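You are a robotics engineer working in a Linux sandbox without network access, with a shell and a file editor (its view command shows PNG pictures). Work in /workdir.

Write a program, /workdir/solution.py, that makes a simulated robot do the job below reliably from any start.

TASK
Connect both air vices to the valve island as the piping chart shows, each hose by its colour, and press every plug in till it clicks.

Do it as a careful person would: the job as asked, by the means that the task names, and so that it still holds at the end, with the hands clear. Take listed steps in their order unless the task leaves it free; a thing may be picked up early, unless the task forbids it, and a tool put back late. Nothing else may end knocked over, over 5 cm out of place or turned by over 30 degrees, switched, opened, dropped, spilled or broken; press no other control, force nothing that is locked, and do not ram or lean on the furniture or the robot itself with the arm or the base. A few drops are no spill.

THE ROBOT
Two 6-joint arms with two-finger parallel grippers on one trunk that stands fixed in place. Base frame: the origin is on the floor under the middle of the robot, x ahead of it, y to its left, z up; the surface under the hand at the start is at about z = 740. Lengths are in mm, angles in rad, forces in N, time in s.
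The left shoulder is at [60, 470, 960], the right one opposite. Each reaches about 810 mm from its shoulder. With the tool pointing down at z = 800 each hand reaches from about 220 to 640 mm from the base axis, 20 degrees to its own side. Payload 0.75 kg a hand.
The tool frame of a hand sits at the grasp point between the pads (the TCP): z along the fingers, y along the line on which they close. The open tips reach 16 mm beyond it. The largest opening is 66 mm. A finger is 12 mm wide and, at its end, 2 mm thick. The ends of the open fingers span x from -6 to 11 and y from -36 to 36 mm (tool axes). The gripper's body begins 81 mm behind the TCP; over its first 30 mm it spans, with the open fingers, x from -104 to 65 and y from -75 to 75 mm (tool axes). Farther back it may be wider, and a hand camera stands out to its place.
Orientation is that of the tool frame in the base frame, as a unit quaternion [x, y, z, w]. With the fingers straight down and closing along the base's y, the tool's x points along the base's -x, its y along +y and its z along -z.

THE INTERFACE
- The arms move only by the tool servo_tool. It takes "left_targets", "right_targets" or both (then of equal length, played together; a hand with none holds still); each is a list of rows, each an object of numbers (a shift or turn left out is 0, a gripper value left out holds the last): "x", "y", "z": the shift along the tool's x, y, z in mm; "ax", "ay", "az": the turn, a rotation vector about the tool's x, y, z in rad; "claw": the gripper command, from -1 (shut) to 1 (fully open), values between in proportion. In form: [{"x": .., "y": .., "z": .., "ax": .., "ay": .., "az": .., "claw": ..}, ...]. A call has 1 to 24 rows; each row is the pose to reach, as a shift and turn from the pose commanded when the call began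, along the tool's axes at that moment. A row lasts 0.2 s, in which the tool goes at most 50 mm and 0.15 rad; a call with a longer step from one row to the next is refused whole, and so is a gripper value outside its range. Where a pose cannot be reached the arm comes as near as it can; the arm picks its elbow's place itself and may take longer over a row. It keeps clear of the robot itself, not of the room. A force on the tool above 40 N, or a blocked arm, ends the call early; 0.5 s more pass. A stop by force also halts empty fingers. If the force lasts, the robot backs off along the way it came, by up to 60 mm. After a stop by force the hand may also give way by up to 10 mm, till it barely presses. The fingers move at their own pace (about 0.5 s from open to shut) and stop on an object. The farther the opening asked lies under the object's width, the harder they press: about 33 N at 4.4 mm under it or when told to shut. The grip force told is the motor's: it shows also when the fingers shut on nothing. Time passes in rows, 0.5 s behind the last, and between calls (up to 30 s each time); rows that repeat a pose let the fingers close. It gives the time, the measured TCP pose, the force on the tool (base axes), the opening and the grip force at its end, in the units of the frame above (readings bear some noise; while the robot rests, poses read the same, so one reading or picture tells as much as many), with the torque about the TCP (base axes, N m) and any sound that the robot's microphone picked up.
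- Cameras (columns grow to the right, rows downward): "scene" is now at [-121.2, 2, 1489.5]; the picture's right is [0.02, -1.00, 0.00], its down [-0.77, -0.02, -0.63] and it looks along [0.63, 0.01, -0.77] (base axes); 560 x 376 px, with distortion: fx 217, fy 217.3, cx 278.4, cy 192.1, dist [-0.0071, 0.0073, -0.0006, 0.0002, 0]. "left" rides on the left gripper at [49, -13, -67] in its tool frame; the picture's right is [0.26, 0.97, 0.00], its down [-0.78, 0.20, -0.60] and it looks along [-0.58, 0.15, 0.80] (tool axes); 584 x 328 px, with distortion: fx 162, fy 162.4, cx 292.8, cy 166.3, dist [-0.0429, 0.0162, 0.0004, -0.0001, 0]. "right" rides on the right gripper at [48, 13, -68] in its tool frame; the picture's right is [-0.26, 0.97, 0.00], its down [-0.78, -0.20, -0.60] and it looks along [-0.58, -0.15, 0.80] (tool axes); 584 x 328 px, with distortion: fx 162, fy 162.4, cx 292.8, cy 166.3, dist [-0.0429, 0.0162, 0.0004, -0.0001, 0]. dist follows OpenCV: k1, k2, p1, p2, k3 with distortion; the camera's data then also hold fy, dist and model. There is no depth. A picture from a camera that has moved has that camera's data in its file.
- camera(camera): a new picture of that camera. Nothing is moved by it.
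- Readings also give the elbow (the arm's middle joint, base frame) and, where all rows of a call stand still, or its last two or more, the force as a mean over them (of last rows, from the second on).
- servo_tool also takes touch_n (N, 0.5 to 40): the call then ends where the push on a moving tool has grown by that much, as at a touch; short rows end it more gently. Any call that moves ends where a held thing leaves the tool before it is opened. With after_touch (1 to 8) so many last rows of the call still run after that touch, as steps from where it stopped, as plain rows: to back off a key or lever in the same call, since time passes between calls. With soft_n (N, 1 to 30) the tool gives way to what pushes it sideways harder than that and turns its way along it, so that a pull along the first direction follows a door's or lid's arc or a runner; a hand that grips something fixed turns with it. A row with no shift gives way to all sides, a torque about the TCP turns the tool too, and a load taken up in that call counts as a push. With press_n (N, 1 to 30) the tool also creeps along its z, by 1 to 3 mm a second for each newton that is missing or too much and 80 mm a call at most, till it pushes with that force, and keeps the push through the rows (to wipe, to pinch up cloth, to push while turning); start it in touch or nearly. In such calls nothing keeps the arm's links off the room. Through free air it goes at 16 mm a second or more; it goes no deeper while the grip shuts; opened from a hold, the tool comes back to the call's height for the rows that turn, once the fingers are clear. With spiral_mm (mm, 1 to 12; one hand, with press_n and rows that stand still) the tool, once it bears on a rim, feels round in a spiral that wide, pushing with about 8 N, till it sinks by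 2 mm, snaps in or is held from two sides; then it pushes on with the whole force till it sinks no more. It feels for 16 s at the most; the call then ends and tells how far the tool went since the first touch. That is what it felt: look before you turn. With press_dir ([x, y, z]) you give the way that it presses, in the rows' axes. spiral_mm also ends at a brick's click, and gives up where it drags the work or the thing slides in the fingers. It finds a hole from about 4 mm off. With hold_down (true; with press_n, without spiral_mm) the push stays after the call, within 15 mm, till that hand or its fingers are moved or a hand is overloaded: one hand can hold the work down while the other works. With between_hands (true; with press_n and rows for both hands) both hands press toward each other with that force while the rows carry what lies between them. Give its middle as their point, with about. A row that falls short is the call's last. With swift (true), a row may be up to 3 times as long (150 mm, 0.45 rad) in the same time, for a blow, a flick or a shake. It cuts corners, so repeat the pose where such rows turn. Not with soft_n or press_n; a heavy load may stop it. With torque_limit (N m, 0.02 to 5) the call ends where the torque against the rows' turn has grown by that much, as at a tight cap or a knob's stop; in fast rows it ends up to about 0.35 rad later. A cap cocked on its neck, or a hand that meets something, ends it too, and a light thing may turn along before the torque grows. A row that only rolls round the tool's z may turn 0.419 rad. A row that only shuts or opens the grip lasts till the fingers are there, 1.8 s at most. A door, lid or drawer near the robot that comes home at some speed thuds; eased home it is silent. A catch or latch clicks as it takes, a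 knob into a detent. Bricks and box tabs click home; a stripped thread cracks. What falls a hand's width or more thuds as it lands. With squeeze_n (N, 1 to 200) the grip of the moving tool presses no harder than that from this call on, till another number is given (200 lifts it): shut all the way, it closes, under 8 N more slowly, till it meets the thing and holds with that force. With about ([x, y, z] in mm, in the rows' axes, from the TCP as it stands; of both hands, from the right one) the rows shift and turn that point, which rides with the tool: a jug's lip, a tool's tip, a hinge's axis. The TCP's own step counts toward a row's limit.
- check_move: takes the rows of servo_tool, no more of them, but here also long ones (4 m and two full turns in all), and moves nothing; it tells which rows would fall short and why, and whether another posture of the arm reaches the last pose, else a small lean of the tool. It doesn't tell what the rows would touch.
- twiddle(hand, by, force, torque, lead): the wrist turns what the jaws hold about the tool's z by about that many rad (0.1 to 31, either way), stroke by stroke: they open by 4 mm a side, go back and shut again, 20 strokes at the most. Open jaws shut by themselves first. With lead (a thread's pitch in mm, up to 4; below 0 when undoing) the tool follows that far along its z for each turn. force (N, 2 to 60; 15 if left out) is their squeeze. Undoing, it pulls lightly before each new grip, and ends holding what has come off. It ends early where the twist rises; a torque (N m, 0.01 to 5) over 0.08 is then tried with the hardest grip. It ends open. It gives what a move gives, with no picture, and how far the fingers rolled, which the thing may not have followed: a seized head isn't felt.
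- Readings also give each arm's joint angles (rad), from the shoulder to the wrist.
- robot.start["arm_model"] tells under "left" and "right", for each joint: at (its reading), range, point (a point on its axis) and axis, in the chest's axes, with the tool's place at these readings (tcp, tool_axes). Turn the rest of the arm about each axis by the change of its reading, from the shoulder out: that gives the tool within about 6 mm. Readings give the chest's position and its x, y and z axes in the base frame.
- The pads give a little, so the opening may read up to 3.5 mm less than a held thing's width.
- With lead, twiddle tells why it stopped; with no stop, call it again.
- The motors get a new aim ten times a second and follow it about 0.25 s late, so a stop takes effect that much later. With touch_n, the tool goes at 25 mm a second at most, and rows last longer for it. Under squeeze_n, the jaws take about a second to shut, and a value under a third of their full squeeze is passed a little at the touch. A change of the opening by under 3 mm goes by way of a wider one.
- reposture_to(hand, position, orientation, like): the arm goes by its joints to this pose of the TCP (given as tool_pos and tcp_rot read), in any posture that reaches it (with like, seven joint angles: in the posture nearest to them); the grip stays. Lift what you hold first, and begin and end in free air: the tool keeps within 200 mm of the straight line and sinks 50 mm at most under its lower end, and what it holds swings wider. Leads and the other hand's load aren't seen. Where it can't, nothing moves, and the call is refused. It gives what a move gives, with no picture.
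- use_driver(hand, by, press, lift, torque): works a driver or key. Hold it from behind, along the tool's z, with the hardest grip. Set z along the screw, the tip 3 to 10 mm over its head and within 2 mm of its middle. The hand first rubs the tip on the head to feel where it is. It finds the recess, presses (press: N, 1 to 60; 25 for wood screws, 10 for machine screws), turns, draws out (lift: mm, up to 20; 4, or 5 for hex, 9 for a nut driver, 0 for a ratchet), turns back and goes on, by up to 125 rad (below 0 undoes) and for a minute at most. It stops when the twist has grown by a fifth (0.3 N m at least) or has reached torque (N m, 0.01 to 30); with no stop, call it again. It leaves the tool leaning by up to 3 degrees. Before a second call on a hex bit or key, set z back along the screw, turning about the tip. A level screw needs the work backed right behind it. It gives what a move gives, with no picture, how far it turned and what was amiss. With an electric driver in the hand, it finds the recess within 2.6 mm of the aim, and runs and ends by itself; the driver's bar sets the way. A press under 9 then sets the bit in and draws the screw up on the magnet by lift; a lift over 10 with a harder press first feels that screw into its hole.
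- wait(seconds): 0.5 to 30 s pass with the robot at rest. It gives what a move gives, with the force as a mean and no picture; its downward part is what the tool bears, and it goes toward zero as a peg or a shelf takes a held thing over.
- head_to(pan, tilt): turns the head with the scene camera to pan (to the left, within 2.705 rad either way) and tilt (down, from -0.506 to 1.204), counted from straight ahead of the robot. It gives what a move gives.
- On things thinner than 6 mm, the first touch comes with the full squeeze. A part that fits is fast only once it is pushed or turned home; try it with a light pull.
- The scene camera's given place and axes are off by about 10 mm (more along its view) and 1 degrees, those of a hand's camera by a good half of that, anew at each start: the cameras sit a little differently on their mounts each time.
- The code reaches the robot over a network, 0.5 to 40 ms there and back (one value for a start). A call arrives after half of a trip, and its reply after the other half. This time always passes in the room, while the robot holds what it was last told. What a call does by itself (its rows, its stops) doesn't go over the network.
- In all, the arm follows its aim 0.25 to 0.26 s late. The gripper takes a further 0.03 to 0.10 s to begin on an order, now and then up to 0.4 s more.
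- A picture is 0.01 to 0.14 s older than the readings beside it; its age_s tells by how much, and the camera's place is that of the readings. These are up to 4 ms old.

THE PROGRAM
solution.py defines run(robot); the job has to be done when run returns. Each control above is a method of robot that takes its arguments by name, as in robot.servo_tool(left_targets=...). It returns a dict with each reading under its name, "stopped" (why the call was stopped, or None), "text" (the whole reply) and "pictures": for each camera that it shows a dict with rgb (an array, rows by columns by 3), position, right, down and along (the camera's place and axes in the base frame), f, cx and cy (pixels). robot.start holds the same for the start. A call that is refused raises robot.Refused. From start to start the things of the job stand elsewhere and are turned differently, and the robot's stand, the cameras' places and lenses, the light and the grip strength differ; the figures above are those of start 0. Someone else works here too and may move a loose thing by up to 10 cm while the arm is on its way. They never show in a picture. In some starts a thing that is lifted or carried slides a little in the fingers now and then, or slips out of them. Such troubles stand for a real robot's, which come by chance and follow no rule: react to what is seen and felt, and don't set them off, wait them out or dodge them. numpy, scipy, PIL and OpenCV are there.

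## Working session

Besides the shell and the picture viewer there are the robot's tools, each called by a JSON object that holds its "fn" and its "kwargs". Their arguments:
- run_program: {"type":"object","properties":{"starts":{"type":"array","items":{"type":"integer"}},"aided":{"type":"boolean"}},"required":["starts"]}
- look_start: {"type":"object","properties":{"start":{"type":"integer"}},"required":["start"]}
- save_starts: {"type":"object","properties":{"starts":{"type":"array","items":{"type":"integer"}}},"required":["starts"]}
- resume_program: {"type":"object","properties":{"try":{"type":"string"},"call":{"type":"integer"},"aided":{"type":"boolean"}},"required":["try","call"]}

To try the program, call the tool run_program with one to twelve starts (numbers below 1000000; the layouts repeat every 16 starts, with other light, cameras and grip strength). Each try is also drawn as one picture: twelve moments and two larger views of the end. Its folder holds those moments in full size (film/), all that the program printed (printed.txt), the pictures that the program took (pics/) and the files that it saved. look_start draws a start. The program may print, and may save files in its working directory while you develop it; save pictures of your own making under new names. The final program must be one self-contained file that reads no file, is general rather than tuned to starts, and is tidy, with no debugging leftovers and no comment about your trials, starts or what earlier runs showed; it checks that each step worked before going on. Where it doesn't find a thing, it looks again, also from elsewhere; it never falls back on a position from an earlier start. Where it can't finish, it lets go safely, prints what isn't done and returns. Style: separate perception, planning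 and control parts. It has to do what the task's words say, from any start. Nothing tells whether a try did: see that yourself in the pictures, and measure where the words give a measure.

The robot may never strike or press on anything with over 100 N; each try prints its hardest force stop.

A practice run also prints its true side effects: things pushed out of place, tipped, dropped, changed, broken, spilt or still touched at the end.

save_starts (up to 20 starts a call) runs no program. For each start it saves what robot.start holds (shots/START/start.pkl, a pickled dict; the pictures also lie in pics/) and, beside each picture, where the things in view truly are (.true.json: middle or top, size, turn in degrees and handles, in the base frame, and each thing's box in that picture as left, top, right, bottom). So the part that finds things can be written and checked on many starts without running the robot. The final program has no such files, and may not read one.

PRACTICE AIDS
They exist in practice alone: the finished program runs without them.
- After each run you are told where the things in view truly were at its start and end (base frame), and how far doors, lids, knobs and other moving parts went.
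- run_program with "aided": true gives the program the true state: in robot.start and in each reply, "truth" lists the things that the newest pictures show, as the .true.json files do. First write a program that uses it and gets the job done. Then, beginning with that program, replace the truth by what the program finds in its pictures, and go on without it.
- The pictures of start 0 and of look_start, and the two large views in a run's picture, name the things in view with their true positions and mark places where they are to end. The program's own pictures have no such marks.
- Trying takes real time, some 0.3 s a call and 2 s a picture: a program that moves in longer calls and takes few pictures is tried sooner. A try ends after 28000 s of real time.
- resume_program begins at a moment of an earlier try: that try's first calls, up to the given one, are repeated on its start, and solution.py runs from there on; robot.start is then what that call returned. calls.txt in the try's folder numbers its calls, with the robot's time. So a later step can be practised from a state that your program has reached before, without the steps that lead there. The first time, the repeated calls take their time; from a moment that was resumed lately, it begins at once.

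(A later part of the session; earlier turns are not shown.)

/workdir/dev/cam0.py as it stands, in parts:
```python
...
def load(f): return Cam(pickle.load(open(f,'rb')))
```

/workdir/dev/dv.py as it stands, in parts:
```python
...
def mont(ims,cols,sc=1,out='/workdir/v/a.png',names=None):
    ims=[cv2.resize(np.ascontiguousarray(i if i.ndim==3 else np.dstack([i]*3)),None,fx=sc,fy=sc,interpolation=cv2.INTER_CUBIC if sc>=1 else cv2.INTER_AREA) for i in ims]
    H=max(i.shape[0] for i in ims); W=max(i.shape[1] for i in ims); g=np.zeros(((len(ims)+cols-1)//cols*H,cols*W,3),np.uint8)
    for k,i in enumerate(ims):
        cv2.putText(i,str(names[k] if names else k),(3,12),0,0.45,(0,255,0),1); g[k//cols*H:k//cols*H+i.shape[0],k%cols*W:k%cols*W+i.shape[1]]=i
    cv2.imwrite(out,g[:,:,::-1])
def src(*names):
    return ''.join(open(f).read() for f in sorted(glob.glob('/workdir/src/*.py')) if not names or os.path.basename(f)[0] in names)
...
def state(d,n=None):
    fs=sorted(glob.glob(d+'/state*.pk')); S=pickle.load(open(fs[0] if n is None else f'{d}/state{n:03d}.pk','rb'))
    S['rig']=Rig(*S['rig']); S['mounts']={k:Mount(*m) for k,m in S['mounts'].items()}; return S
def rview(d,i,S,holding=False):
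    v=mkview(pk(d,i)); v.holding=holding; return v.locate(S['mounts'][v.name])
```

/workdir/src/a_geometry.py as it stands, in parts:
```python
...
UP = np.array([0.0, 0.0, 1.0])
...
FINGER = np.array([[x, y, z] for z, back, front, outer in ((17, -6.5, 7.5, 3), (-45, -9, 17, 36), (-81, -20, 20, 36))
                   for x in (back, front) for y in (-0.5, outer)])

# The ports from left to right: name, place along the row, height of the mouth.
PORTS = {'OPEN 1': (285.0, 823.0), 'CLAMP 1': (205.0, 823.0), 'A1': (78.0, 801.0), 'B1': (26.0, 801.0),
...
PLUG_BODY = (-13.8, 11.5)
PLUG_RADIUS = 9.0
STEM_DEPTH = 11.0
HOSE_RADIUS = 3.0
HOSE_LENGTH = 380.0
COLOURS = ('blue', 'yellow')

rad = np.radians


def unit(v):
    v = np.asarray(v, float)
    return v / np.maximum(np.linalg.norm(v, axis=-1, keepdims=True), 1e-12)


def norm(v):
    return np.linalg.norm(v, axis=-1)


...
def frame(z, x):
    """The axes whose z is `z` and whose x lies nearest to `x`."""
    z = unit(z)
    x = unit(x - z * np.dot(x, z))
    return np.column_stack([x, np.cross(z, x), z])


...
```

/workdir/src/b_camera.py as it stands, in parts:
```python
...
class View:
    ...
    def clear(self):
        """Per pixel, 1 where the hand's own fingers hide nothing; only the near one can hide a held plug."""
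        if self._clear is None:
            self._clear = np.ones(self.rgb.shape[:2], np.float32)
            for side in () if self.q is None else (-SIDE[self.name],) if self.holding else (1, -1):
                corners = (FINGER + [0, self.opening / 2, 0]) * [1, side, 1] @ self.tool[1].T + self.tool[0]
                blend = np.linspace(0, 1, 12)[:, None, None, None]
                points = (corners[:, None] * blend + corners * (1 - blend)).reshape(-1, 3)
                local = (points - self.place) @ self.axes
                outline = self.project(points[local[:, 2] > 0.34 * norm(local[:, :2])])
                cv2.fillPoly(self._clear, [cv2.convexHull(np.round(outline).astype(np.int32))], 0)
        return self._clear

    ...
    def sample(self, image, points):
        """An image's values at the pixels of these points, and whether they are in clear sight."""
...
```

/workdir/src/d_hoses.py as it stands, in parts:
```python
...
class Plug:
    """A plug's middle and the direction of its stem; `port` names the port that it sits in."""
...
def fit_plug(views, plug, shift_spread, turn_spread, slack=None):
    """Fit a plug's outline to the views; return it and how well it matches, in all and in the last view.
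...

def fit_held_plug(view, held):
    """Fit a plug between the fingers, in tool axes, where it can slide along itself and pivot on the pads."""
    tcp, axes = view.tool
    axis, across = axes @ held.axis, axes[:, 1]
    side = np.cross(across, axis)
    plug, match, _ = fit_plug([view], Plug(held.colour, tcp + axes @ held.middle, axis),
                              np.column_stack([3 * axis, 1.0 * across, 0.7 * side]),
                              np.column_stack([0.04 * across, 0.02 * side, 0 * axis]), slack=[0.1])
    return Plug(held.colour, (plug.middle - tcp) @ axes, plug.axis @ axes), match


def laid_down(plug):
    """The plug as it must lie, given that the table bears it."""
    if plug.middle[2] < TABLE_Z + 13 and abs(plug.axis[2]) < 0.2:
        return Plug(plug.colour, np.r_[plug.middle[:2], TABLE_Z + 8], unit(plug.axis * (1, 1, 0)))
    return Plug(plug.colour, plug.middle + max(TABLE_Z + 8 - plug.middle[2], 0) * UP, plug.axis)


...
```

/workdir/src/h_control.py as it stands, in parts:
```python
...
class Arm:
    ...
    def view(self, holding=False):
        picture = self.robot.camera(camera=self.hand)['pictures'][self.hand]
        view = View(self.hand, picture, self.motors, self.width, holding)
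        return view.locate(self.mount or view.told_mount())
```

View /workdir/v/a.png

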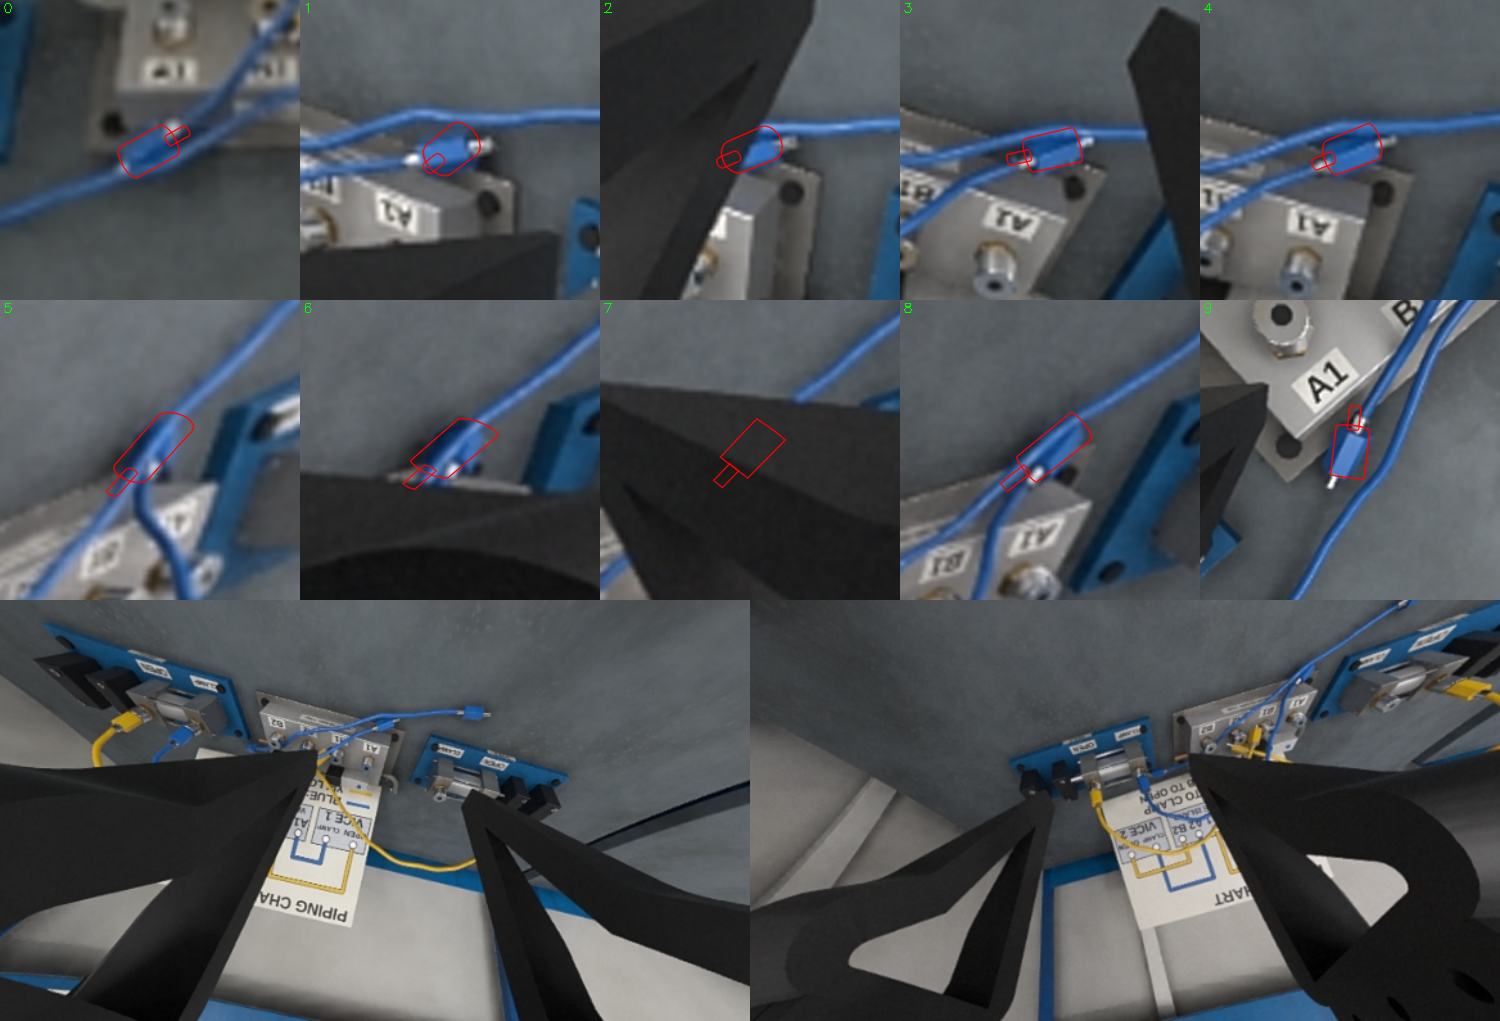

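```bash
cd /workdir && python3 - <<'E'
import re
p='src/d_hoses.py'; s=open(p).read()
old=s[s.index('def fit_held_plug'):s.index('def laid_down')]
new='''def end_overhang(view, plug, end):
    """How far one end of a held plug's hexagonal body is seen beyond where it should be, in mm."""
    across = frame(plug.axis, view.tool[1][:, 1])[:, 0]
    side = np.cross(across, plug.axis)
    side *= np.sign(side @ (view.place - plug.middle))
    spots, steps = np.arange(-6.5, 6.6, 0.5), np.arange(-3, 3.01, 0.1)
    if view.opening < (HELD_WIDTHS[0] + HELD_WIDTHS[1]) / 2:
        heights = PLUG_CORNER - np.abs(spots) * np.tan(rad(30))
    else:
        heights = np.minimum((PLUG_CORNER - np.abs(spots)) * np.tan(rad(60)), PLUG_FLAT)
    rim = plug.middle + end * plug.axis + spots[:, None] * across + heights[:, None] * side
    chroma = np.subtract(view.rgb[..., 2], view.rgb[..., 0], dtype=np.float32) * (1 if plug.colour == 'blue' else -1)
    profiles, seen = view.sample(chroma, rim[:, None] + np.sign(end) * steps[:, None] * plug.axis)
    drops = -np.gradient(cv2.GaussianBlur(profiles, (0, 1), 3), axis=1)
    peaks = drops[:, 6:-6].argmax(1)[:, None] + np.arange(13)
    around = np.take_along_axis(drops, peaks, 1)
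    edges = np.average(steps[peaks], 1, np.maximum(around - 0.6 * around[:, 6:7], 1e-9))
    weights = np.maximum(around[:, 6], 0) * seen.all(1) + 1e-9
    agree = np.abs(edges[:, None] - edges) < 0.5
    return np.average(edges, weights=weights * agree[(agree @ weights).argmax()])


def fit_held_plug(view, held):
    """Fit a plug between the fingers, in tool axes.

    It can slide along itself and pivot on the pads, which its outline shows. It can also roll toward
    the fingertips, nearly along the line of sight; that shows in the length of its body.
    """
    tcp, axes = view.tool
    axis, across = axes @ held.axis, axes[:, 1]
    side = np.cross(across, axis)
    middle = tcp + axes @ held.middle
    for _ in range(3):
        plug, match, _ = fit_plug([view], Plug(held.colour, middle, axis),
                                  np.column_stack([3 * axis, 1.0 * across, 0.2 * side]),
                                  np.column_stack([LEANP * across, 0.02 * side, 0 * axis]), slack=[0.1])
        growth = sum(end_overhang(view, plug, end) for end in PLUG_BODY) / (PLUG_BODY[1] - PLUG_BODY[0])
        sight = plug.middle - view.place
        middle = plug.middle - unit(sight) * (norm(sight) - PLUG_FLAT) * growth / (1 + growth)
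    return Plug(held.colour, (middle - tcp) @ axes, plug.axis @ axes), match


'''
s=s.replace(old,new); open(p,'w').write(s)
p='src/a_geometry.py'; s=open(p).read()
s=s.replace('PLUG_RADIUS = 9.0\n','PLUG_FLAT, PLUG_CORNER, PLUG_RADIUS = 8.0, 9.24, 9.0\n').replace("COLOURS = ('blue', 'yellow')\n","COLOURS = ('blue', 'yellow')\n# What the opening reads with a plug held across its flats and across its corners.\nHELD_WIDTHS = (14.8, 17.1)\n")
open(p,'w').write(s)
E
cat > dev/h8.py <<'E'
exec(open('/workdir/dev/dv.py').read()); exec(src('a','b','c','d'))
import re
H=pickle.load(open('/tmp/H2.pk','rb'))
SH={}
for d in ('/workdir/runs/013_start1','/workdir/runs/013_start2'):
    for l in open(d+'/printed.txt'):
        m=re.match(r'\[\d+ p(\d+) t\d+\] shut held \[(.*?)\] lean (\S+) y (\S+)',l)
        if m: sh=(np.array(m[2].split(),float),float(m[3]))
        m=re.match(r'\[\d+ p(\d+) t\d+\] hold',l)
        if m: SH[d,int(m[1])]=sh
for LEANP in (0.04,0.01):
  R=[]
  for d,i,mid,a,e,n in H:
    S=state(d); v=rview(d,i,S,True); tcp,ax=v.tool; hd=frame(UP,ax[:,2]); w=tcp+ax@mid
    t=min([t for t in v.d['truth'] if 'plug' in t['name']],key=lambda t:norm(t['centre']-w)); c=np.array(t['centre'])
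    ends=[np.array(x) for u in v.d['truth'] if 'air hose' in u['name'] for x in u['corners']]; en=min(ends,key=lambda x:abs(norm(x-c)-23))
    ta=unit(c-en)@hd if abs(norm(en-c)-23)<1.5 else np.full(3,np.nan)
    m0,l0=SH[d,i]
    h,match=fit_held_plug(v,Plug(t['name'].split()[0],m0,np.array([np.cos(rad(l0)),0,np.sin(rad(l0))])))
    err=(ax@(h.middle-mid))@hd-e; ea=(ax@h.axis)@hd
    R.append(np.r_[err,np.degrees(ea[:2]-ta[:2])])
    if LEANP==0.04: print(f'{d[-1]}:{i} {v.name[0]} w{v.opening} n{n} held',h.middle,'err',err,'ax est',np.degrees(ea[:2]).round(1),'true',np.degrees(ta[:2]).round(1),t['tilt'],f'm {match:.2f}')
  R=np.array(R); print(LEANP,np.nanmean(R,0),np.nanstd(R,0))
E
python3 dev/h8.py
```

```text
1:36 r w17.0 n2 held [ 3.04  0.97 11.82] err [-0.55  1.98 -0.5 ] ax est [ 0.6 -0.5] true [2.5 0. ] 3 m 0.85
1:37 r w17.0 n2 held [ 3.11  0.77 12.22] err [-0.58  1.39 -1.29] ax est [ 0.1 -0.4] true [ 2.5 -0. ] 2 m 0.82
1:38 r w17.0 n1 held [ 2.81  0.84 11.92] err [-1.29  1.71 -0.32] ax est [-2.8 -0.6] true [-2.5 -0.1] 1 m 0.80
1:50 l w14.8 n3 held [ 1.5   1.16 13.41] err [ 1.19  1.08 -0.22] ax est [-0.4  0.4] true [nan nan] 2 m 0.84
1:51 l w14.8 n3 held [ 1.57  1.07 13.2 ] err [ 1.3   1.02 -1.09] ax est [-0.1  0.1] true [nan nan] 2 m 0.82
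1:63 l w17.0 n2 held [ 2.3  -0.58 10.05] err [-1.23  0.02 -1.05] ax est [-0.6  0.4] true [0. 0.] 1 m 0.82
1:64 l w17.0 n1 held [ 1.91 -0.24 10.93] err [-1.04 -0.37  0.  ] ax est [ 0.3 -0.8] true [ 2.  -1.4] 1 m 0.84
1:76 l w14.8 n2 held [ 1.29  0.81 14.97] err [0.95 1.23 0.17] ax est [-1.9  1.3] true [-5.  0.] 4 m 0.81
1:77 l w14.8 n2 held [ 1.39  0.78 14.51] err [-0.26  0.57 -0.04] ax est [ 0.7 -0.8] true [-2.5 -0. ] 2 m 0.81
1:100 l w14.8 n1 held [ 2.86  1.18 11.23] err [ 1.44  0.87 -1.05] ax est [-0.8  1.2] true [-5.  0.] 4 m 0.84
1:101 l w14.8 n1 held [ 3.29  1.18 10.81] err [ 1.25  1.76 -0.72] ax est [-0.4 -0.7] true [-4.9 -5. ] 4 m 0.84
1:113 l w14.8 n1 held [ 6.05  0.71 12.96] err [-0.17  1.01 -0.08] ax est [3.3 1.3] true [nan nan] 2 m 0.82
1:114 l w14.8 n1 held [ 6.38  0.57 12.33] err [-1.14  1.1  -0.35] ax est [ 0.6 -0.7] true [nan nan] 5 m 0.83
1:126 r w17.0 n1 held [ 3.97  0.61 10.17] err [-2.59  1.9   1.15] ax est [ 0.2 -0. ] true [0. 0.] 1 m 0.85
1:127 r w17.0 n1 held [7.32 2.01 3.97] err [-9.68  3.08  0.88] ax est [0.1 0.4] true [0. 0.] 1 m 0.83
1:150 l w14.8 n1 held [ 2.51  0.84 12.92] err [ 0.28  0.8  -0.69] ax est [-0.   0.6] true [2.4 0.6] 2 m 0.85
1:151 l w14.8 n1 held [ 2.69  0.73 12.2 ] err [-0.98  0.87  0.39] ax est [ 4.2 -0.4] true [ 3.1 -1.7] 3 m 0.84
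1:152 l w14.8 n0 held [ 2.92  0.43 13.33] err [ 0.    0.77 -1.03] ax est [-1.9  1.7] true [0. 0.] 1 m 0.86
2:36 l w17.1 n2 held [ 2.   -0.98 10.58] err [-0.55  0.14 -0.45] ax est [0.1 0.2] true [0. 0.] 1 m 0.83
2:37 l w17.1 n1 held [ 1.93 -1.03 10.72] err [-0.55 -0.01 -0.48] ax est [ 0.3 -0.2] true [0. 0.] 0 m 0.84
2:49 l w17.1 n2 held [ 1.83 -0.36 13.01] err [-1.01 -0.78  0.64] ax est [ 3.1 -1.3] true [ 2.4 -0.5] 3 m 0.85
2:50 l w14.8 n3 held [-1.07  0.5  18.24] err [ 0.46 -0.04  0.4 ] ax est [-0.2  0.8] true [0.4 2.5] 0 m 0.83
2:51 l w14.8 n3 held [-1.51  0.26 16.18] err [-0.37 -0.36 -0.69] ax est [-5.4  4.6] true [-9.5  4.5] 8 m 0.85
2:52 l w14.8 n3 held [-3.52  0.45 16.08] err [ 0.72  0.64 -0.52] ax est [-4.   2.9] true [-9.6  2. ] 8 m 0.83
2:53 l w14.8 n3 held [-5.36 -0.5  13.74] err [-1.22 -1.18  0.29] ax est [-2.4  1.1] true [-4.9  1. ] 5 m 0.84
2:65 r w17.1 n2 held [3.66 1.3  9.88] err [-0.95  0.7   0.09] ax est [-0.3  0.6] true [0. 0.] 1 m 0.85
2:66 r w17.1 n1 held [ 3.65  1.15 10.13] err [-0.69  0.09 -0.04] ax est [-0.6  0.9] true [0. 0.] 1 m 0.84
2:78 l w14.8 n1 held [0.8  0.17 9.91] err [-0.07  0.18 -0.69] ax est [1.5 0.2] true [2.4 0.6] 3 m 0.82
2:79 l w14.8 n2 held [0.93 0.13 9.73] err [-1.38 -0.07  0.2 ] ax est [ 0.3 -0. ] true [0. 0.] 2 m 0.84
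2:80 l w14.8 n0 held [1.12 0.24 9.92] err [-2.85  0.74 -1.91] ax est [-3.9 -0. ] true [0. 0.] 2 m 0.83
2:81 l w14.8 n2 held [ 6.9  -1.76  2.28] err [-10.33  -1.63  -0.43] ax est [-3.3 -0.4] true [-4.8 -1.2] 4 m 0.84
2:82 l w14.8 n0 held [ 6.83 -1.61  2.38] err [-11.41  -0.47  -1.33] ax est [-8.6  1. ] true [-10.1  -0.1] 9 m 0.83
2:94 l w14.8 n2 held [ 0.28  0.93 16.88] err [ 0.82  0.39 -0.7 ] ax est [-0.6  1.5] true [-2.5  2.5] 2 m 0.88
2:95 l w14.8 n2 held [ 0.67  0.48 15.71] err [-0.23  1.03 -0.77] ax est [-0.1 -0.2] true [nan nan] 1 m 0.88
2:107 r w17.1 n1 held [-0.69  0.75  7.49] err [ 0.01  0.53 -0.19] ax est [-1.  -1.1] true [0. 0.] 1 m 0.88
2:108 r w17.1 n1 held [-0.55  0.51  7.5 ] err [-0.13 -0.28 -0.55] ax est [-1.4 -0.4] true [0.  2.5] 1 m 0.87
0.04 [-1.19  0.57 -0.36  0.48  0.18] [2.97 0.92 0.64 2.26 1.19]
0.01 [-1.08  0.57 -0.33  0.7   0.19] [2.94 0.93 0.61 3.07 1.28]
```

```bash
cd /workdir && python3 - <<'E'
p='src/d_hoses.py'; s=open(p).read()
old=s[s.index("    drops = -np.gradient(cv2.GaussianBlur(profiles"):s.index('def fit_held_plug')]
new='''    inside = np.maximum(profiles[:, :15].mean(1, keepdims=True), 20)
    fill = np.clip(profiles / inside, 0, 1.2) * seen.all(1, keepdims=True)
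    drop = -np.gradient(cv2.GaussianBlur(fill, (0, 1), 3).sum(0))
    around = drop[6:-6].argmax() + np.arange(13)
    return np.average(steps[around], weights=np.maximum(drop[around] - 0.6 * drop[around[6]], 1e-9))


'''
s=s.replace(old,new); open(p,'w').write(s)
E
sed -i 's/for LEANP in (0.04,0.01)/for LEANP in (0.04,0.08)/' dev/h8.py; python3 dev/h8.py | cut -c1-75
```

```text
1:36 r w17.0 n2 held [ 2.9   0.92 12.08] err [-0.26  1.92 -0.53] ax est [ 0
1:37 r w17.0 n2 held [ 2.92  0.72 12.46] err [-0.28  1.34 -1.27] ax est [ 0
1:38 r w17.0 n1 held [ 2.64  0.77 12.24] err [-0.92  1.65 -0.39] ax est [-2
1:50 l w14.8 n3 held [ 0.8   1.39 14.77] err [ 2.71  1.32 -0.41] ax est [-0
1:51 l w14.8 n3 held [ 1.21  1.19 13.86] err [ 2.05  1.15 -1.16] ax est [-0
1:63 l w17.0 n2 held [ 2.6  -0.66  9.51] err [-1.84 -0.07 -0.98] ax est [-0
1:64 l w17.0 n1 held [ 1.71 -0.17 11.35] err [-0.58 -0.29 -0.07] ax est [ 0
1:76 l w14.8 n2 held [ 0.82  0.98 15.87] err [1.96 1.39 0.03] ax est [-2.  
1:77 l w14.8 n2 held [ 0.93  0.94 15.41] err [ 0.74  0.75 -0.14] ax est [ 0
1:100 l w14.8 n1 held [ 2.62  1.27 11.83] err [ 2.07  0.96 -1.21] ax est [-
1:101 l w14.8 n1 held [ 2.65  1.39 11.91] err [ 2.51  2.   -0.83] ax est [-
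1:113 l w14.8 n1 held [ 5.44  0.94 14.27] err [ 1.26  1.24 -0.33] ax est [3
1:114 l w14.8 n1 held [ 6.05  0.69 13.05] err [-0.37  1.24 -0.53] ax est [ 
1:126 r w17.0 n1 held [ 3.71  0.5  10.67] err [-2.04  1.78  1.08] ax est [ 
1:127 r w17.0 n1 held [ 3.59  0.53 10.88] err [-1.89  1.59 -0.  ] ax est [-
1:150 l w14.8 n1 held [ 1.69  1.12 14.48] err [ 2.04  1.08 -0.91] ax est [0
1:151 l w14.8 n1 held [ 2.02  0.97 13.51] err [0.48 1.12 0.22] ax est [ 4.3
1:152 l w14.8 n0 held [ 2.88  0.44 13.4 ] err [ 0.08  0.78 -1.04] ax est [-
2:36 l w17.1 n2 held [ 1.85 -0.92 10.87] err [-0.24  0.2  -0.5 ] ax est [0.
2:37 l w17.1 n1 held [ 1.93 -1.03 10.71] err [-0.55 -0.01 -0.48] ax est [ 0
2:49 l w17.1 n2 held [ 1.85 -0.37 12.97] err [-1.06 -0.79  0.65] ax est [ 3
2:50 l w14.8 n3 held [-1.32  0.62 18.74] err [1.01 0.06 0.29] ax est [-0.1 
2:51 l w14.8 n3 held [-10.07   4.25  33.2 ] err [18.39  3.04 -4.6 ] ax est 
2:52 l w14.8 n3 held [-12.5    4.71  33.28] err [19.93  4.71 -3.51] ax est 
2:53 l w14.8 n3 held [-14.56   4.87  31.98] err [18.97  4.33 -2.54] ax est 
2:65 r w17.1 n2 held [3.72 1.32 9.75] err [-1.09  0.72  0.11] ax est [-0.2 
2:66 r w17.1 n1 held [ 3.48  1.08 10.51] err [-0.29  0.02 -0.12] ax est [-0
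2:78 l w14.8 n1 held [-0.07  0.46 11.39] err [ 1.64  0.47 -0.54] ax est [1.
2:79 l w14.8 n2 held [-4.7   2.66 19.74] err [10.09  2.5   0.71] ax est [0.
2:80 l w14.8 n0 held [-6.22  3.39 22.75] err [11.93  3.88 -1.97] ax est [-2
2:81 l w14.8 n2 held [ 6.49 -1.56  3.06] err [-9.45 -1.43 -0.44] ax est [-3
2:82 l w14.8 n0 held [ 0.76  1.27 13.41] err [ 1.19  2.32 -1.69] ax est [-6
2:94 l w14.8 n2 held [ 0.03  1.05 17.37] err [ 1.37  0.51 -0.68] ax est [-0
2:95 l w14.8 n2 held [-0.27  0.96 17.89] err [ 2.14  1.54 -0.83] ax est [ 0
2:107 r w17.1 n1 held [-0.9   0.67  7.81] err [ 0.39  0.45 -0.14] ax est [-
2:108 r w17.1 n1 held [-0.71  0.47  7.75] err [ 0.17 -0.33 -0.51] ax est [-
0.04 [ 2.29  1.2  -0.7   0.65  0.21] [6.01 1.31 1.09 2.24 1.24]
0.08 [ 2.29  1.22 -0.67  1.02  0.21] [6.2  1.33 1.17 2.83 1.2 ]
```

```bash
cd /workdir && cat > dev/h9.py <<'E'
exec(open('/workdir/dev/dv.py').read()); exec(src('a','b','c','d'))
ims=[]
for d,i in (('2',51),('2',81),('2',66),('1',77)):
    d='/workdir/runs/013_start'+d; S=state(d); v=rview(d,i,S,True)
    im=cv2.resize(v.rgb,None,fx=3,fy=3,interpolation=cv2.INTER_CUBIC); im=(255*(im/255.)**0.6).astype(np.uint8)
    m=cv2.resize(v.clear(),None,fx=3,fy=3,interpolation=cv2.INTER_NEAREST); c,_=cv2.findContours((m<0.5).astype(np.uint8),cv2.RETR_LIST,cv2.CHAIN_APPROX_NONE); cv2.drawContours(im,c,-1,(255,0,0),1)
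    ims.append(im[250:900,450:1300])
mont(ims,2,1)
E
python3 dev/h9.py
```

```text
(no output)
```

View /workdir/v/a.png

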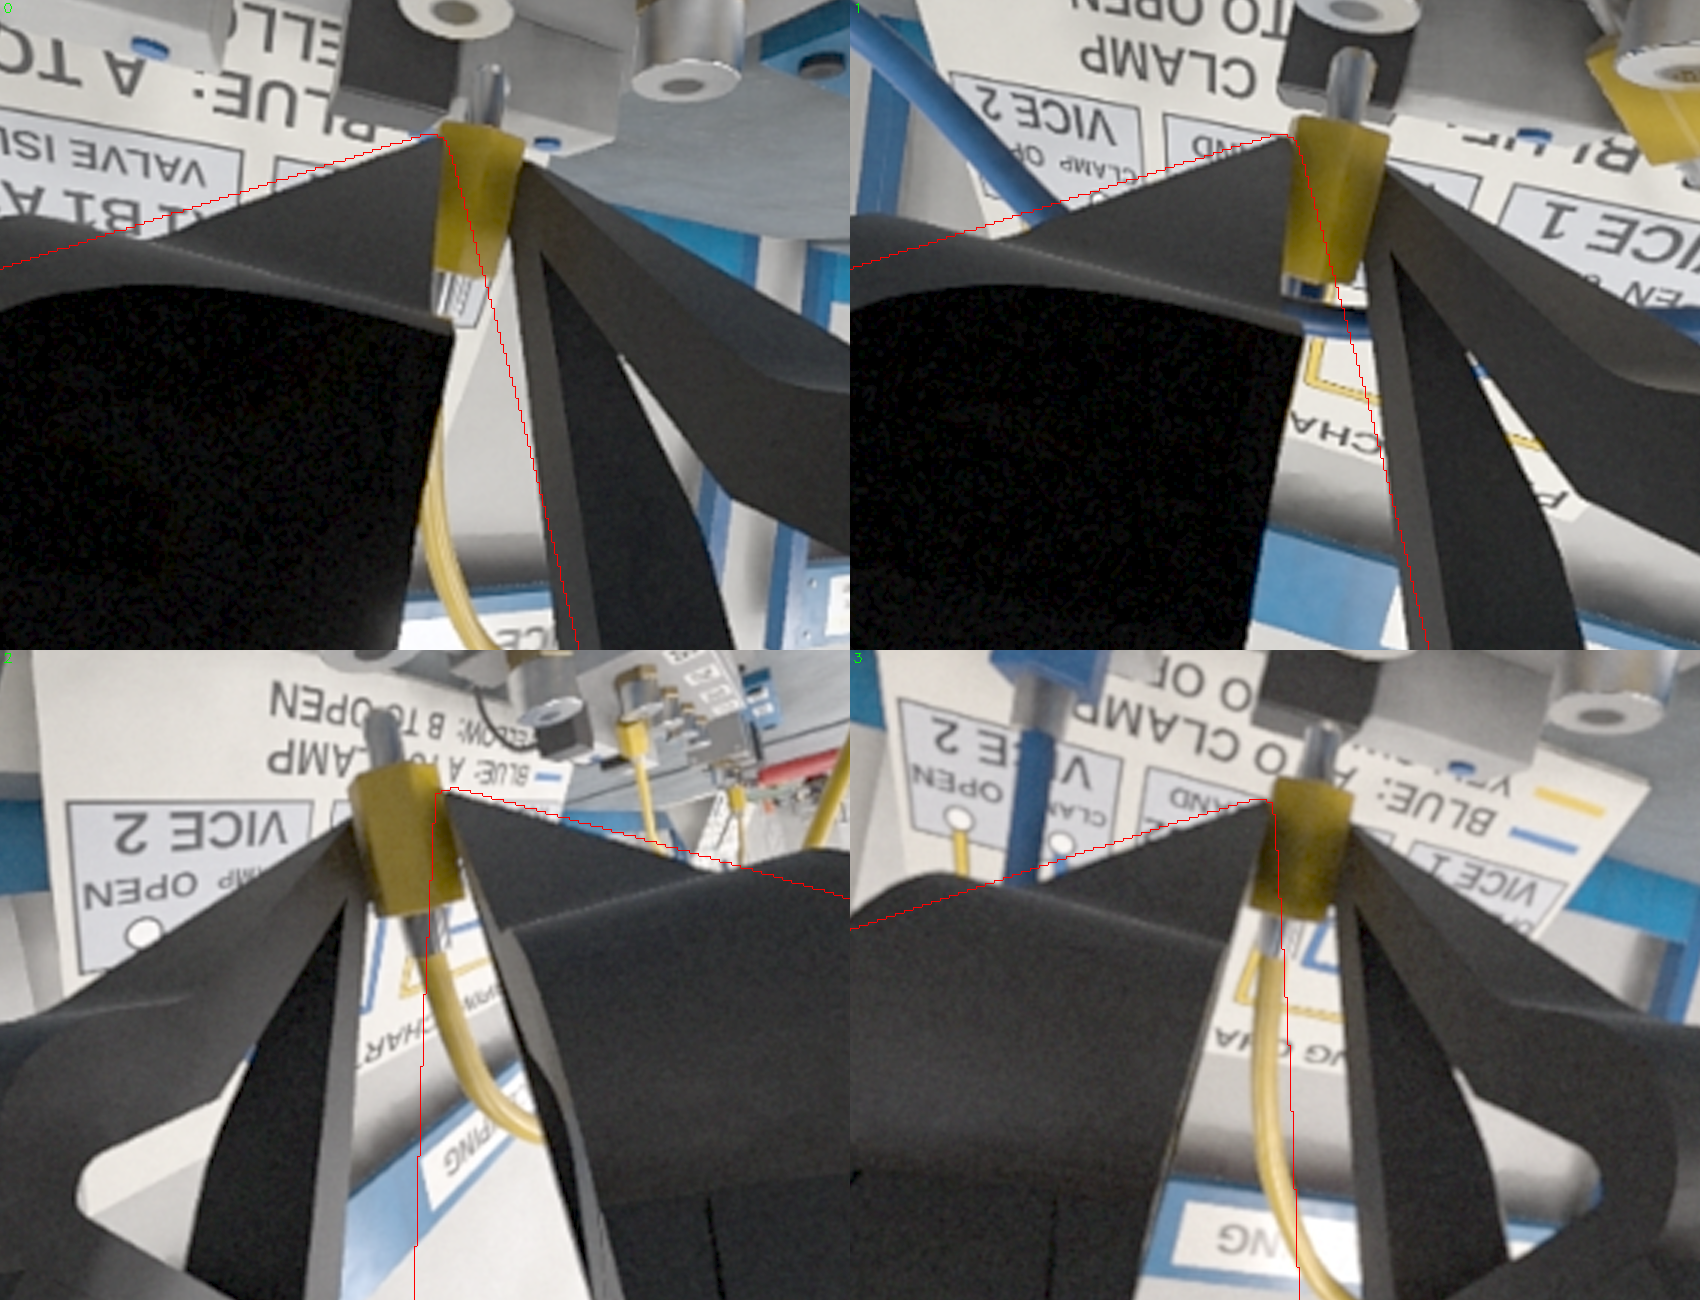

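```bash
cd /workdir && python3 - <<'E'
p='src/b_camera.py'; s=open(p).read()
s=s.replace('''        """Per pixel, 1 where the hand's own fingers hide nothing; only the near one can hide a held plug."""
''','''        """Per pixel, 1 where the hand's own fingers hide nothing; only the near pad can hide a held plug."""
''')
s=s.replace('''                corners = (FINGER + [0, self.opening / 2, 0]) * [1, side, 1] @ self.tool[1].T + self.tool[0]
''','''                corners = (PAD if self.holding else FINGER) + [0, self.opening / 2, 0]
                corners = corners * [1, side, 1] @ self.tool[1].T + self.tool[0]
''')
open(p,'w').write(s)
p='src/a_geometry.py'; s=open(p).read()
s=s.replace('''                   for x in (back, front) for y in (-0.5, outer)])
''','''                   for x in (back, front) for y in (-0.5, outer)])
PAD = np.array([[x, y, z] for z, inner in ((17, 0.3), (-30, 2.5)) for x in (-9, 9) for y in (inner, 30)])
''')
open(p,'w').write(s)
p='src/d_hoses.py'; s=open(p).read()
s=s.replace("profiles, seen = view.sample(chroma,","profiles, _ = view.sample(chroma,").replace("np.clip(profiles / inside, 0, 1.2) * seen.all(1, keepdims=True)","np.clip(profiles / inside, 0, 1.2)")
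open(p,'w').write(s)
E
python3 dev/h8.py | cut -c1-125
```

```text
1:36 r w17.0 n2 held [ 3.08  0.58 12.02] err [-0.41  1.59 -0.64] ax est [-0.4 -1.1] true [2.5 0. ] 3 m 0.80
1:37 r w17.0 n2 held [ 3.16  0.42 12.43] err [-0.44  1.04 -1.45] ax est [-1.3 -0.3] true [ 2.5 -0. ] 2 m 0.80
1:38 r w17.0 n1 held [ 2.68  0.4  12.09] err [-1.06  1.27 -0.32] ax est [-2.6 -1.1] true [-2.5 -0.1] 1 m 0.79
1:50 l w14.8 n3 held [ 1.05  1.57 14.08] err [ 2.    1.49 -0.23] ax est [ 0.5 -0.7] true [nan nan] 2 m 0.81
1:51 l w14.8 n3 held [ 1.37  1.3  13.28] err [ 1.47  1.26 -0.97] ax est [ 0.8 -1.3] true [nan nan] 2 m 0.80
1:63 l w17.0 n2 held [ 2.33 -0.44  9.9 ] err [-1.36  0.15 -0.99] ax est [-0.6  1.2] true [0. 0.] 1 m 0.78
1:64 l w17.0 n1 held [ 1.92 -0.02 11.03] err [-0.97 -0.15 -0.06] ax est [-0.7 -0.3] true [ 2.  -1.4] 1 m 0.78
1:76 l w14.8 n2 held [ 1.18  1.06 14.79] err [0.87 1.47 0.36] ax est [-1.4 -0.9] true [-5.  0.] 4 m 0.72
1:77 l w14.8 n2 held [ 1.11  0.99 14.66] err [0.02 0.8  0.11] ax est [ 1.2 -2.5] true [-2.5 -0. ] 2 m 0.73
1:100 l w14.8 n1 held [ 2.72  1.24 11.28] err [ 1.56  0.93 -0.98] ax est [-1.3  3.7] true [-5.  0.] 4 m 0.78
1:101 l w14.8 n1 held [ 3.01  1.34 10.96] err [ 1.52  1.93 -0.58] ax est [-0.5  1.3] true [-4.9 -5. ] 4 m 0.79
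1:113 l w14.8 n1 held [ 5.81  0.89 13.63] err [ 0.52  1.19 -0.26] ax est [3.2 3.2] true [nan nan] 2 m 0.79
1:114 l w14.8 n1 held [ 6.39  0.55 12.41] err [-1.08  1.09 -0.4 ] ax est [0.  1.2] true [nan nan] 5 m 0.80
1:126 r w17.0 n1 held [ 3.75  0.43 10.74] err [-2.    1.72  1.01] ax est [-1.  -1.4] true [0. 0.] 1 m 0.80
1:127 r w17.0 n1 held [ 3.76  0.41 10.83] err [-2.02  1.47 -0.11] ax est [-1.7 -0.8] true [0. 0.] 1 m 0.81
1:150 l w14.8 n1 held [ 1.81  1.25 14.05] err [ 1.61  1.2  -0.76] ax est [-0.3  0.3] true [2.4 0.6] 2 m 0.81
1:151 l w14.8 n1 held [ 2.    1.19 13.78] err [0.71 1.34 0.07] ax est [ 0.9 -0.9] true [ 3.1 -1.7] 3 m 0.80
1:152 l w14.8 n0 held [ 2.96  0.74 12.77] err [-0.47  1.08 -0.73] ax est [-1.4  0.7] true [0. 0.] 1 m 0.80
2:36 l w17.1 n2 held [ 2.05 -0.85 10.73] err [-0.47  0.27 -0.58] ax est [-1.6  0.6] true [0. 0.] 1 m 0.79
2:37 l w17.1 n1 held [ 2.18 -0.98 10.44] err [-0.92  0.03 -0.53] ax est [-1.2  0.2] true [0. 0.] 0 m 0.80
2:49 l w17.1 n2 held [ 1.92 -0.37 12.88] err [-1.17 -0.79  0.64] ax est [ 0.8 -3.5] true [ 2.4 -0.5] 3 m 0.80
2:50 l w14.8 n3 held [-1.39  1.66 18.96] err [1.24 1.1  0.24] ax est [-6.  -2.9] true [0.4 2.5] 0 m 0.74
2:51 l w14.8 n3 held [-0.96  1.56 16.57] err [-0.36  0.97 -1.29] ax est [-6.9  0.8] true [-9.5  4.5] 8 m 0.74
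2:52 l w14.8 n3 held [-2.9   2.04 17.02] err [ 1.13  2.23 -1.56] ax est [-4.5 -0.2] true [-9.6  2. ] 8 m 0.72
2:53 l w14.8 n3 held [-4.37  1.94 15.27] err [-0.55  1.25 -1.41] ax est [-1.4 -1.6] true [-4.9  1. ] 5 m 0.73
2:65 r w17.1 n2 held [ 3.57  1.19 10.18] err [-0.66  0.59 -0.01] ax est [-1.1 -1. ] true [0. 0.] 1 m 0.81
2:66 r w17.1 n1 held [ 3.56  1.06 10.44] err [-0.39 -0.   -0.14] ax est [-1.6 -0.7] true [0. 0.] 1 m 0.82
2:78 l w14.8 n1 held [ 1.12  1.32 10.08] err [-0.05  1.34 -1.05] ax est [ 3.5 -1.2] true [2.4 0.6] 3 m 0.72
2:79 l w14.8 n2 held [ 1.28  1.31 10.26] err [-1.07  1.11 -0.36] ax est [ 2.1 -1.6] true [0. 0.] 2 m 0.72
2:80 l w14.8 n0 held [ 1.59  1.16 10.41] err [-2.66  1.67 -2.57] ax est [-3.1 -2.1] true [0. 0.] 2 m 0.73
2:81 l w14.8 n2 held [ 2.09  1.42 11.95] err [ 0.46  1.53 -0.9 ] ax est [-0.9 -1.5] true [-4.8 -1.2] 4 m 0.72
2:82 l w14.8 n0 held [ 1.43  1.94 12.91] err [ 0.42  3.   -2.01] ax est [-3.1 -0.9] true [-10.1  -0.1] 9 m 0.69
2:94 l w14.8 n2 held [ 0.99  1.8  17.38] err [ 0.96  1.27 -1.55] ax est [0.4 1.2] true [-2.5  2.5] 2 m 0.78
2:95 l w14.8 n2 held [ 1.09  1.71 17.21] err [ 0.95  2.26 -1.81] ax est [-0.4 -0.2] true [nan nan] 1 m 0.78
2:107 r w17.1 n1 held [-1.02  0.21  7.98] err [ 0.6  -0.01 -0.1 ] ax est [-0.3 -2.5] true [0. 0.] 1 m 0.84
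2:108 r w17.1 n1 held [-0.81  0.17  7.78] err [ 0.24 -0.63 -0.44] ax est [-0.2 -0.9] true [0.  2.5] 1 m 0.85
0.04 [-0.05  1.06 -0.62  0.22 -0.84] [1.13 0.79 0.75 3.06 2.14]
0.08 [-0.1   1.07 -0.64 -0.14 -0.79] [1.12 0.78 0.75 3.34 2.13]
```

```bash
cd /workdir && python3 - <<'E'
p='src/d_hoses.py'; s=open(p).read()
old=s[s.index('def fit_held_plug'):s.index('def laid_down')]
new='''def fit_held_plug(view, held):
    """Measure a plug between the fingers, in tool axes; return it and how well it matches.

    It can slide along itself. It can also roll toward the fingertips, which is nearly along the
    line of sight and shows only in the length of its body.
    """
    tcp, axes = view.tool
    plug = Plug(held.colour, tcp + axes @ held.middle, axes @ held.axis)
    plug, match, _ = fit_plug([view], plug, np.outer(plug.axis, (4, 0, 0)), np.zeros((3, 3)), slack=[0.5])
    for _ in range(4):
        back, front = (end_overhang(view, plug, end) for end in PLUG_BODY)
        middle = plug.middle + (front - back) / 2 * plug.axis
        sight = axes @ ((middle - view.place) @ axes * (1, 0, 1))
        nearer = (norm(sight) - PLUG_FLAT) * (front + back) / (PLUG_BODY[1] - PLUG_BODY[0] + front + back)
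        plug = replace(plug, middle=middle - nearer * unit(sight))
    return replace(held, middle=(plug.middle - tcp) @ axes), match


'''
s=s.replace(old,new); open(p,'w').write(s)
E
sed -i 's/for LEANP in (0.04,0.08)/for LEANP in (0.04,)/' dev/h8.py; python3 dev/h8.py | cut -c1-125
```

```text
1:36 r w17.0 n2 held [ 2.76  0.   11.89] err [-0.33  1.01 -0.3 ] ax est [ 0.2 -0.3] true [2.5 0. ] 3 m 0.80
1:37 r w17.0 n2 held [ 2.74  0.   11.88] err [-0.66  0.62 -0.8 ] ax est [0.  0.5] true [ 2.5 -0. ] 2 m 0.80
1:38 r w17.0 n1 held [ 2.52 -0.   12.1 ] err [-0.96  0.88 -0.2 ] ax est [-3.1 -0.7] true [-2.5 -0.1] 1 m 0.79
1:50 l w14.8 n3 held [ 1.08  0.   13.96] err [ 1.89 -0.08 -0.18] ax est [ 0.5 -0.3] true [nan nan] 2 m 0.81
1:51 l w14.8 n3 held [ 1.5   0.   13.07] err [ 1.24 -0.04 -0.95] ax est [ 0.6 -0.6] true [nan nan] 2 m 0.79
1:63 l w17.0 n2 held [ 2.15  0.   10.  ] err [-1.18  0.59 -0.89] ax est [ 0.2 -0.1] true [0. 0.] 1 m 0.77
1:64 l w17.0 n1 held [ 1.76 -0.   11.01] err [-0.89 -0.13  0.08] ax est [ 0.9 -1.3] true [ 2.  -1.4] 1 m 0.77
1:76 l w14.8 n2 held [ 1.12 -0.   14.27] err [0.47 0.41 0.7 ] ax est [-0.  -0.1] true [-5.  0.] 4 m 0.71
1:77 l w14.8 n2 held [ 1.23 -0.   14.1 ] err [-0.5  -0.2   0.34] ax est [ 2.1 -1.6] true [-2.5 -0. ] 2 m 0.72
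1:100 l w14.8 n1 held [ 2.46 -0.   11.08] err [ 1.55 -0.31 -0.65] ax est [-0.1 -0.2] true [-5.  0.] 4 m 0.71
1:101 l w14.8 n1 held [ 2.36  0.   11.16] err [ 2.09  0.62 -0.1 ] ax est [ 1.  -2.1] true [-4.9 -5. ] 4 m 0.72
1:113 l w14.8 n1 held [ 5.36  0.   14.35] err [ 1.37  0.3  -0.3 ] ax est [-0.1 -0. ] true [nan nan] 2 m 0.73
1:114 l w14.8 n1 held [ 5.77 -0.   13.21] err [-0.06  0.57 -0.38] ax est [-2.8 -2.2] true [nan nan] 5 m 0.73
1:126 r w17.0 n1 held [ 3.68 -0.   10.56] err [-2.11  1.28  1.17] ax est [ 0.1 -0.1] true [0. 0.] 1 m 0.80
1:127 r w17.0 n1 held [ 3.63  0.   10.74] err [-2.02  1.06  0.04] ax est [-0.   0.1] true [0. 0.] 1 m 0.80
1:150 l w14.8 n1 held [ 1.98  0.   14.06] err [ 1.52 -0.05 -0.91] ax est [0.1 0.2] true [2.4 0.6] 2 m 0.81
1:151 l w14.8 n1 held [ 2.12 -0.   13.75] err [0.64 0.15 0.01] ax est [ 0.7 -0.8] true [ 3.1 -1.7] 3 m 0.80
1:152 l w14.8 n0 held [ 2.79  0.   12.42] err [-0.66  0.34 -0.4 ] ax est [-1.3  1. ] true [0. 0.] 1 m 0.80
2:36 l w17.1 n2 held [ 1.66 -0.   10.54] err [-0.4   1.12 -0.15] ax est [ 0.1 -0.1] true [0. 0.] 1 m 0.78
2:37 l w17.1 n1 held [ 1.96 -0.   10.09] err [-1.09  1.02 -0.16] ax est [ 0.6 -0.4] true [0. 0.] 0 m 0.79
2:49 l w17.1 n2 held [ 2.   -0.   13.06] err [-1.07 -0.41  0.47] ax est [ 0. -0.] true [ 2.4 -0.5] 3 m 0.72
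2:50 l w14.8 n3 held [-1.09 -0.   18.23] err [ 0.45 -0.54  0.41] ax est [-3.2  1.4] true [0.4 2.5] 0 m 0.68
2:51 l w14.8 n3 held [-1.88  0.   15.67] err [-0.54 -0.65 -0.09] ax est [-4.3  3.2] true [-9.5  4.5] 8 m 0.73
2:52 l w14.8 n3 held [-3.85  0.   15.46] err [0.41 0.18 0.11] ax est [-1.8  1. ] true [-9.6  2. ] 8 m 0.73
2:53 l w14.8 n3 held [-5.5  -0.   14.15] err [-0.81 -0.67  0.17] ax est [ 0.2 -0.7] true [-4.9  1. ] 5 m 0.74
2:65 r w17.1 n2 held [ 3.59 -0.   10.06] err [-0.76 -0.6   0.05] ax est [ 0.1 -0.2] true [0. 0.] 1 m 0.81
2:66 r w17.1 n1 held [ 3.57 -0.   10.24] err [-0.55 -1.06 -0.04] ax est [-0.2 -0. ] true [0. 0.] 1 m 0.81
2:78 l w14.8 n1 held [ 0.78 -0.    9.76] err [-0.19  0.02 -0.61] ax est [0.3 0.1] true [2.4 0.6] 3 m 0.72
2:79 l w14.8 n2 held [ 0.72 -0.    9.88] err [-1.15 -0.2   0.32] ax est [-1.1 -0.4] true [0. 0.] 2 m 0.72
2:80 l w14.8 n0 held [ 0.62  0.   10.08] err [-2.46  0.5  -1.56] ax est [-4.4  0.1] true [0. 0.] 2 m 0.71
2:81 l w14.8 n2 held [ 1.79  0.   11.2 ] err [-0.06  0.11 -0.28] ax est [-3.4  0.2] true [-4.8 -1.2] 4 m 0.72
2:82 l w14.8 n0 held [ 0.94 -0.   11.62] err [-0.45  1.06 -0.94] ax est [-5.   0.7] true [-10.1  -0.1] 9 m 0.72
2:94 l w14.8 n2 held [-0.11  0.   16.24] err [ 0.41 -0.54 -0.07] ax est [-0.1  0.3] true [-2.5  2.5] 2 m 0.79
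2:95 l w14.8 n2 held [-0.24  0.   16.27] err [ 0.67  0.58 -0.17] ax est [ 0.7 -1.3] true [nan nan] 1 m 0.79
2:107 r w17.1 n1 held [-1.43 -0.    8.06] err [ 0.84 -0.22  0.23] ax est [ 0.1 -0. ] true [0. 0.] 1 m 0.83
2:108 r w17.1 n1 held [-1.38 -0.    8.01] err [ 0.68 -0.81 -0.02] ax est [0.7 1.1] true [0.  2.5] 1 m 0.83
0.04 [-0.13  0.16 -0.17  0.74 -0.17] [1.09 0.61 0.52 3.14 0.98]
```

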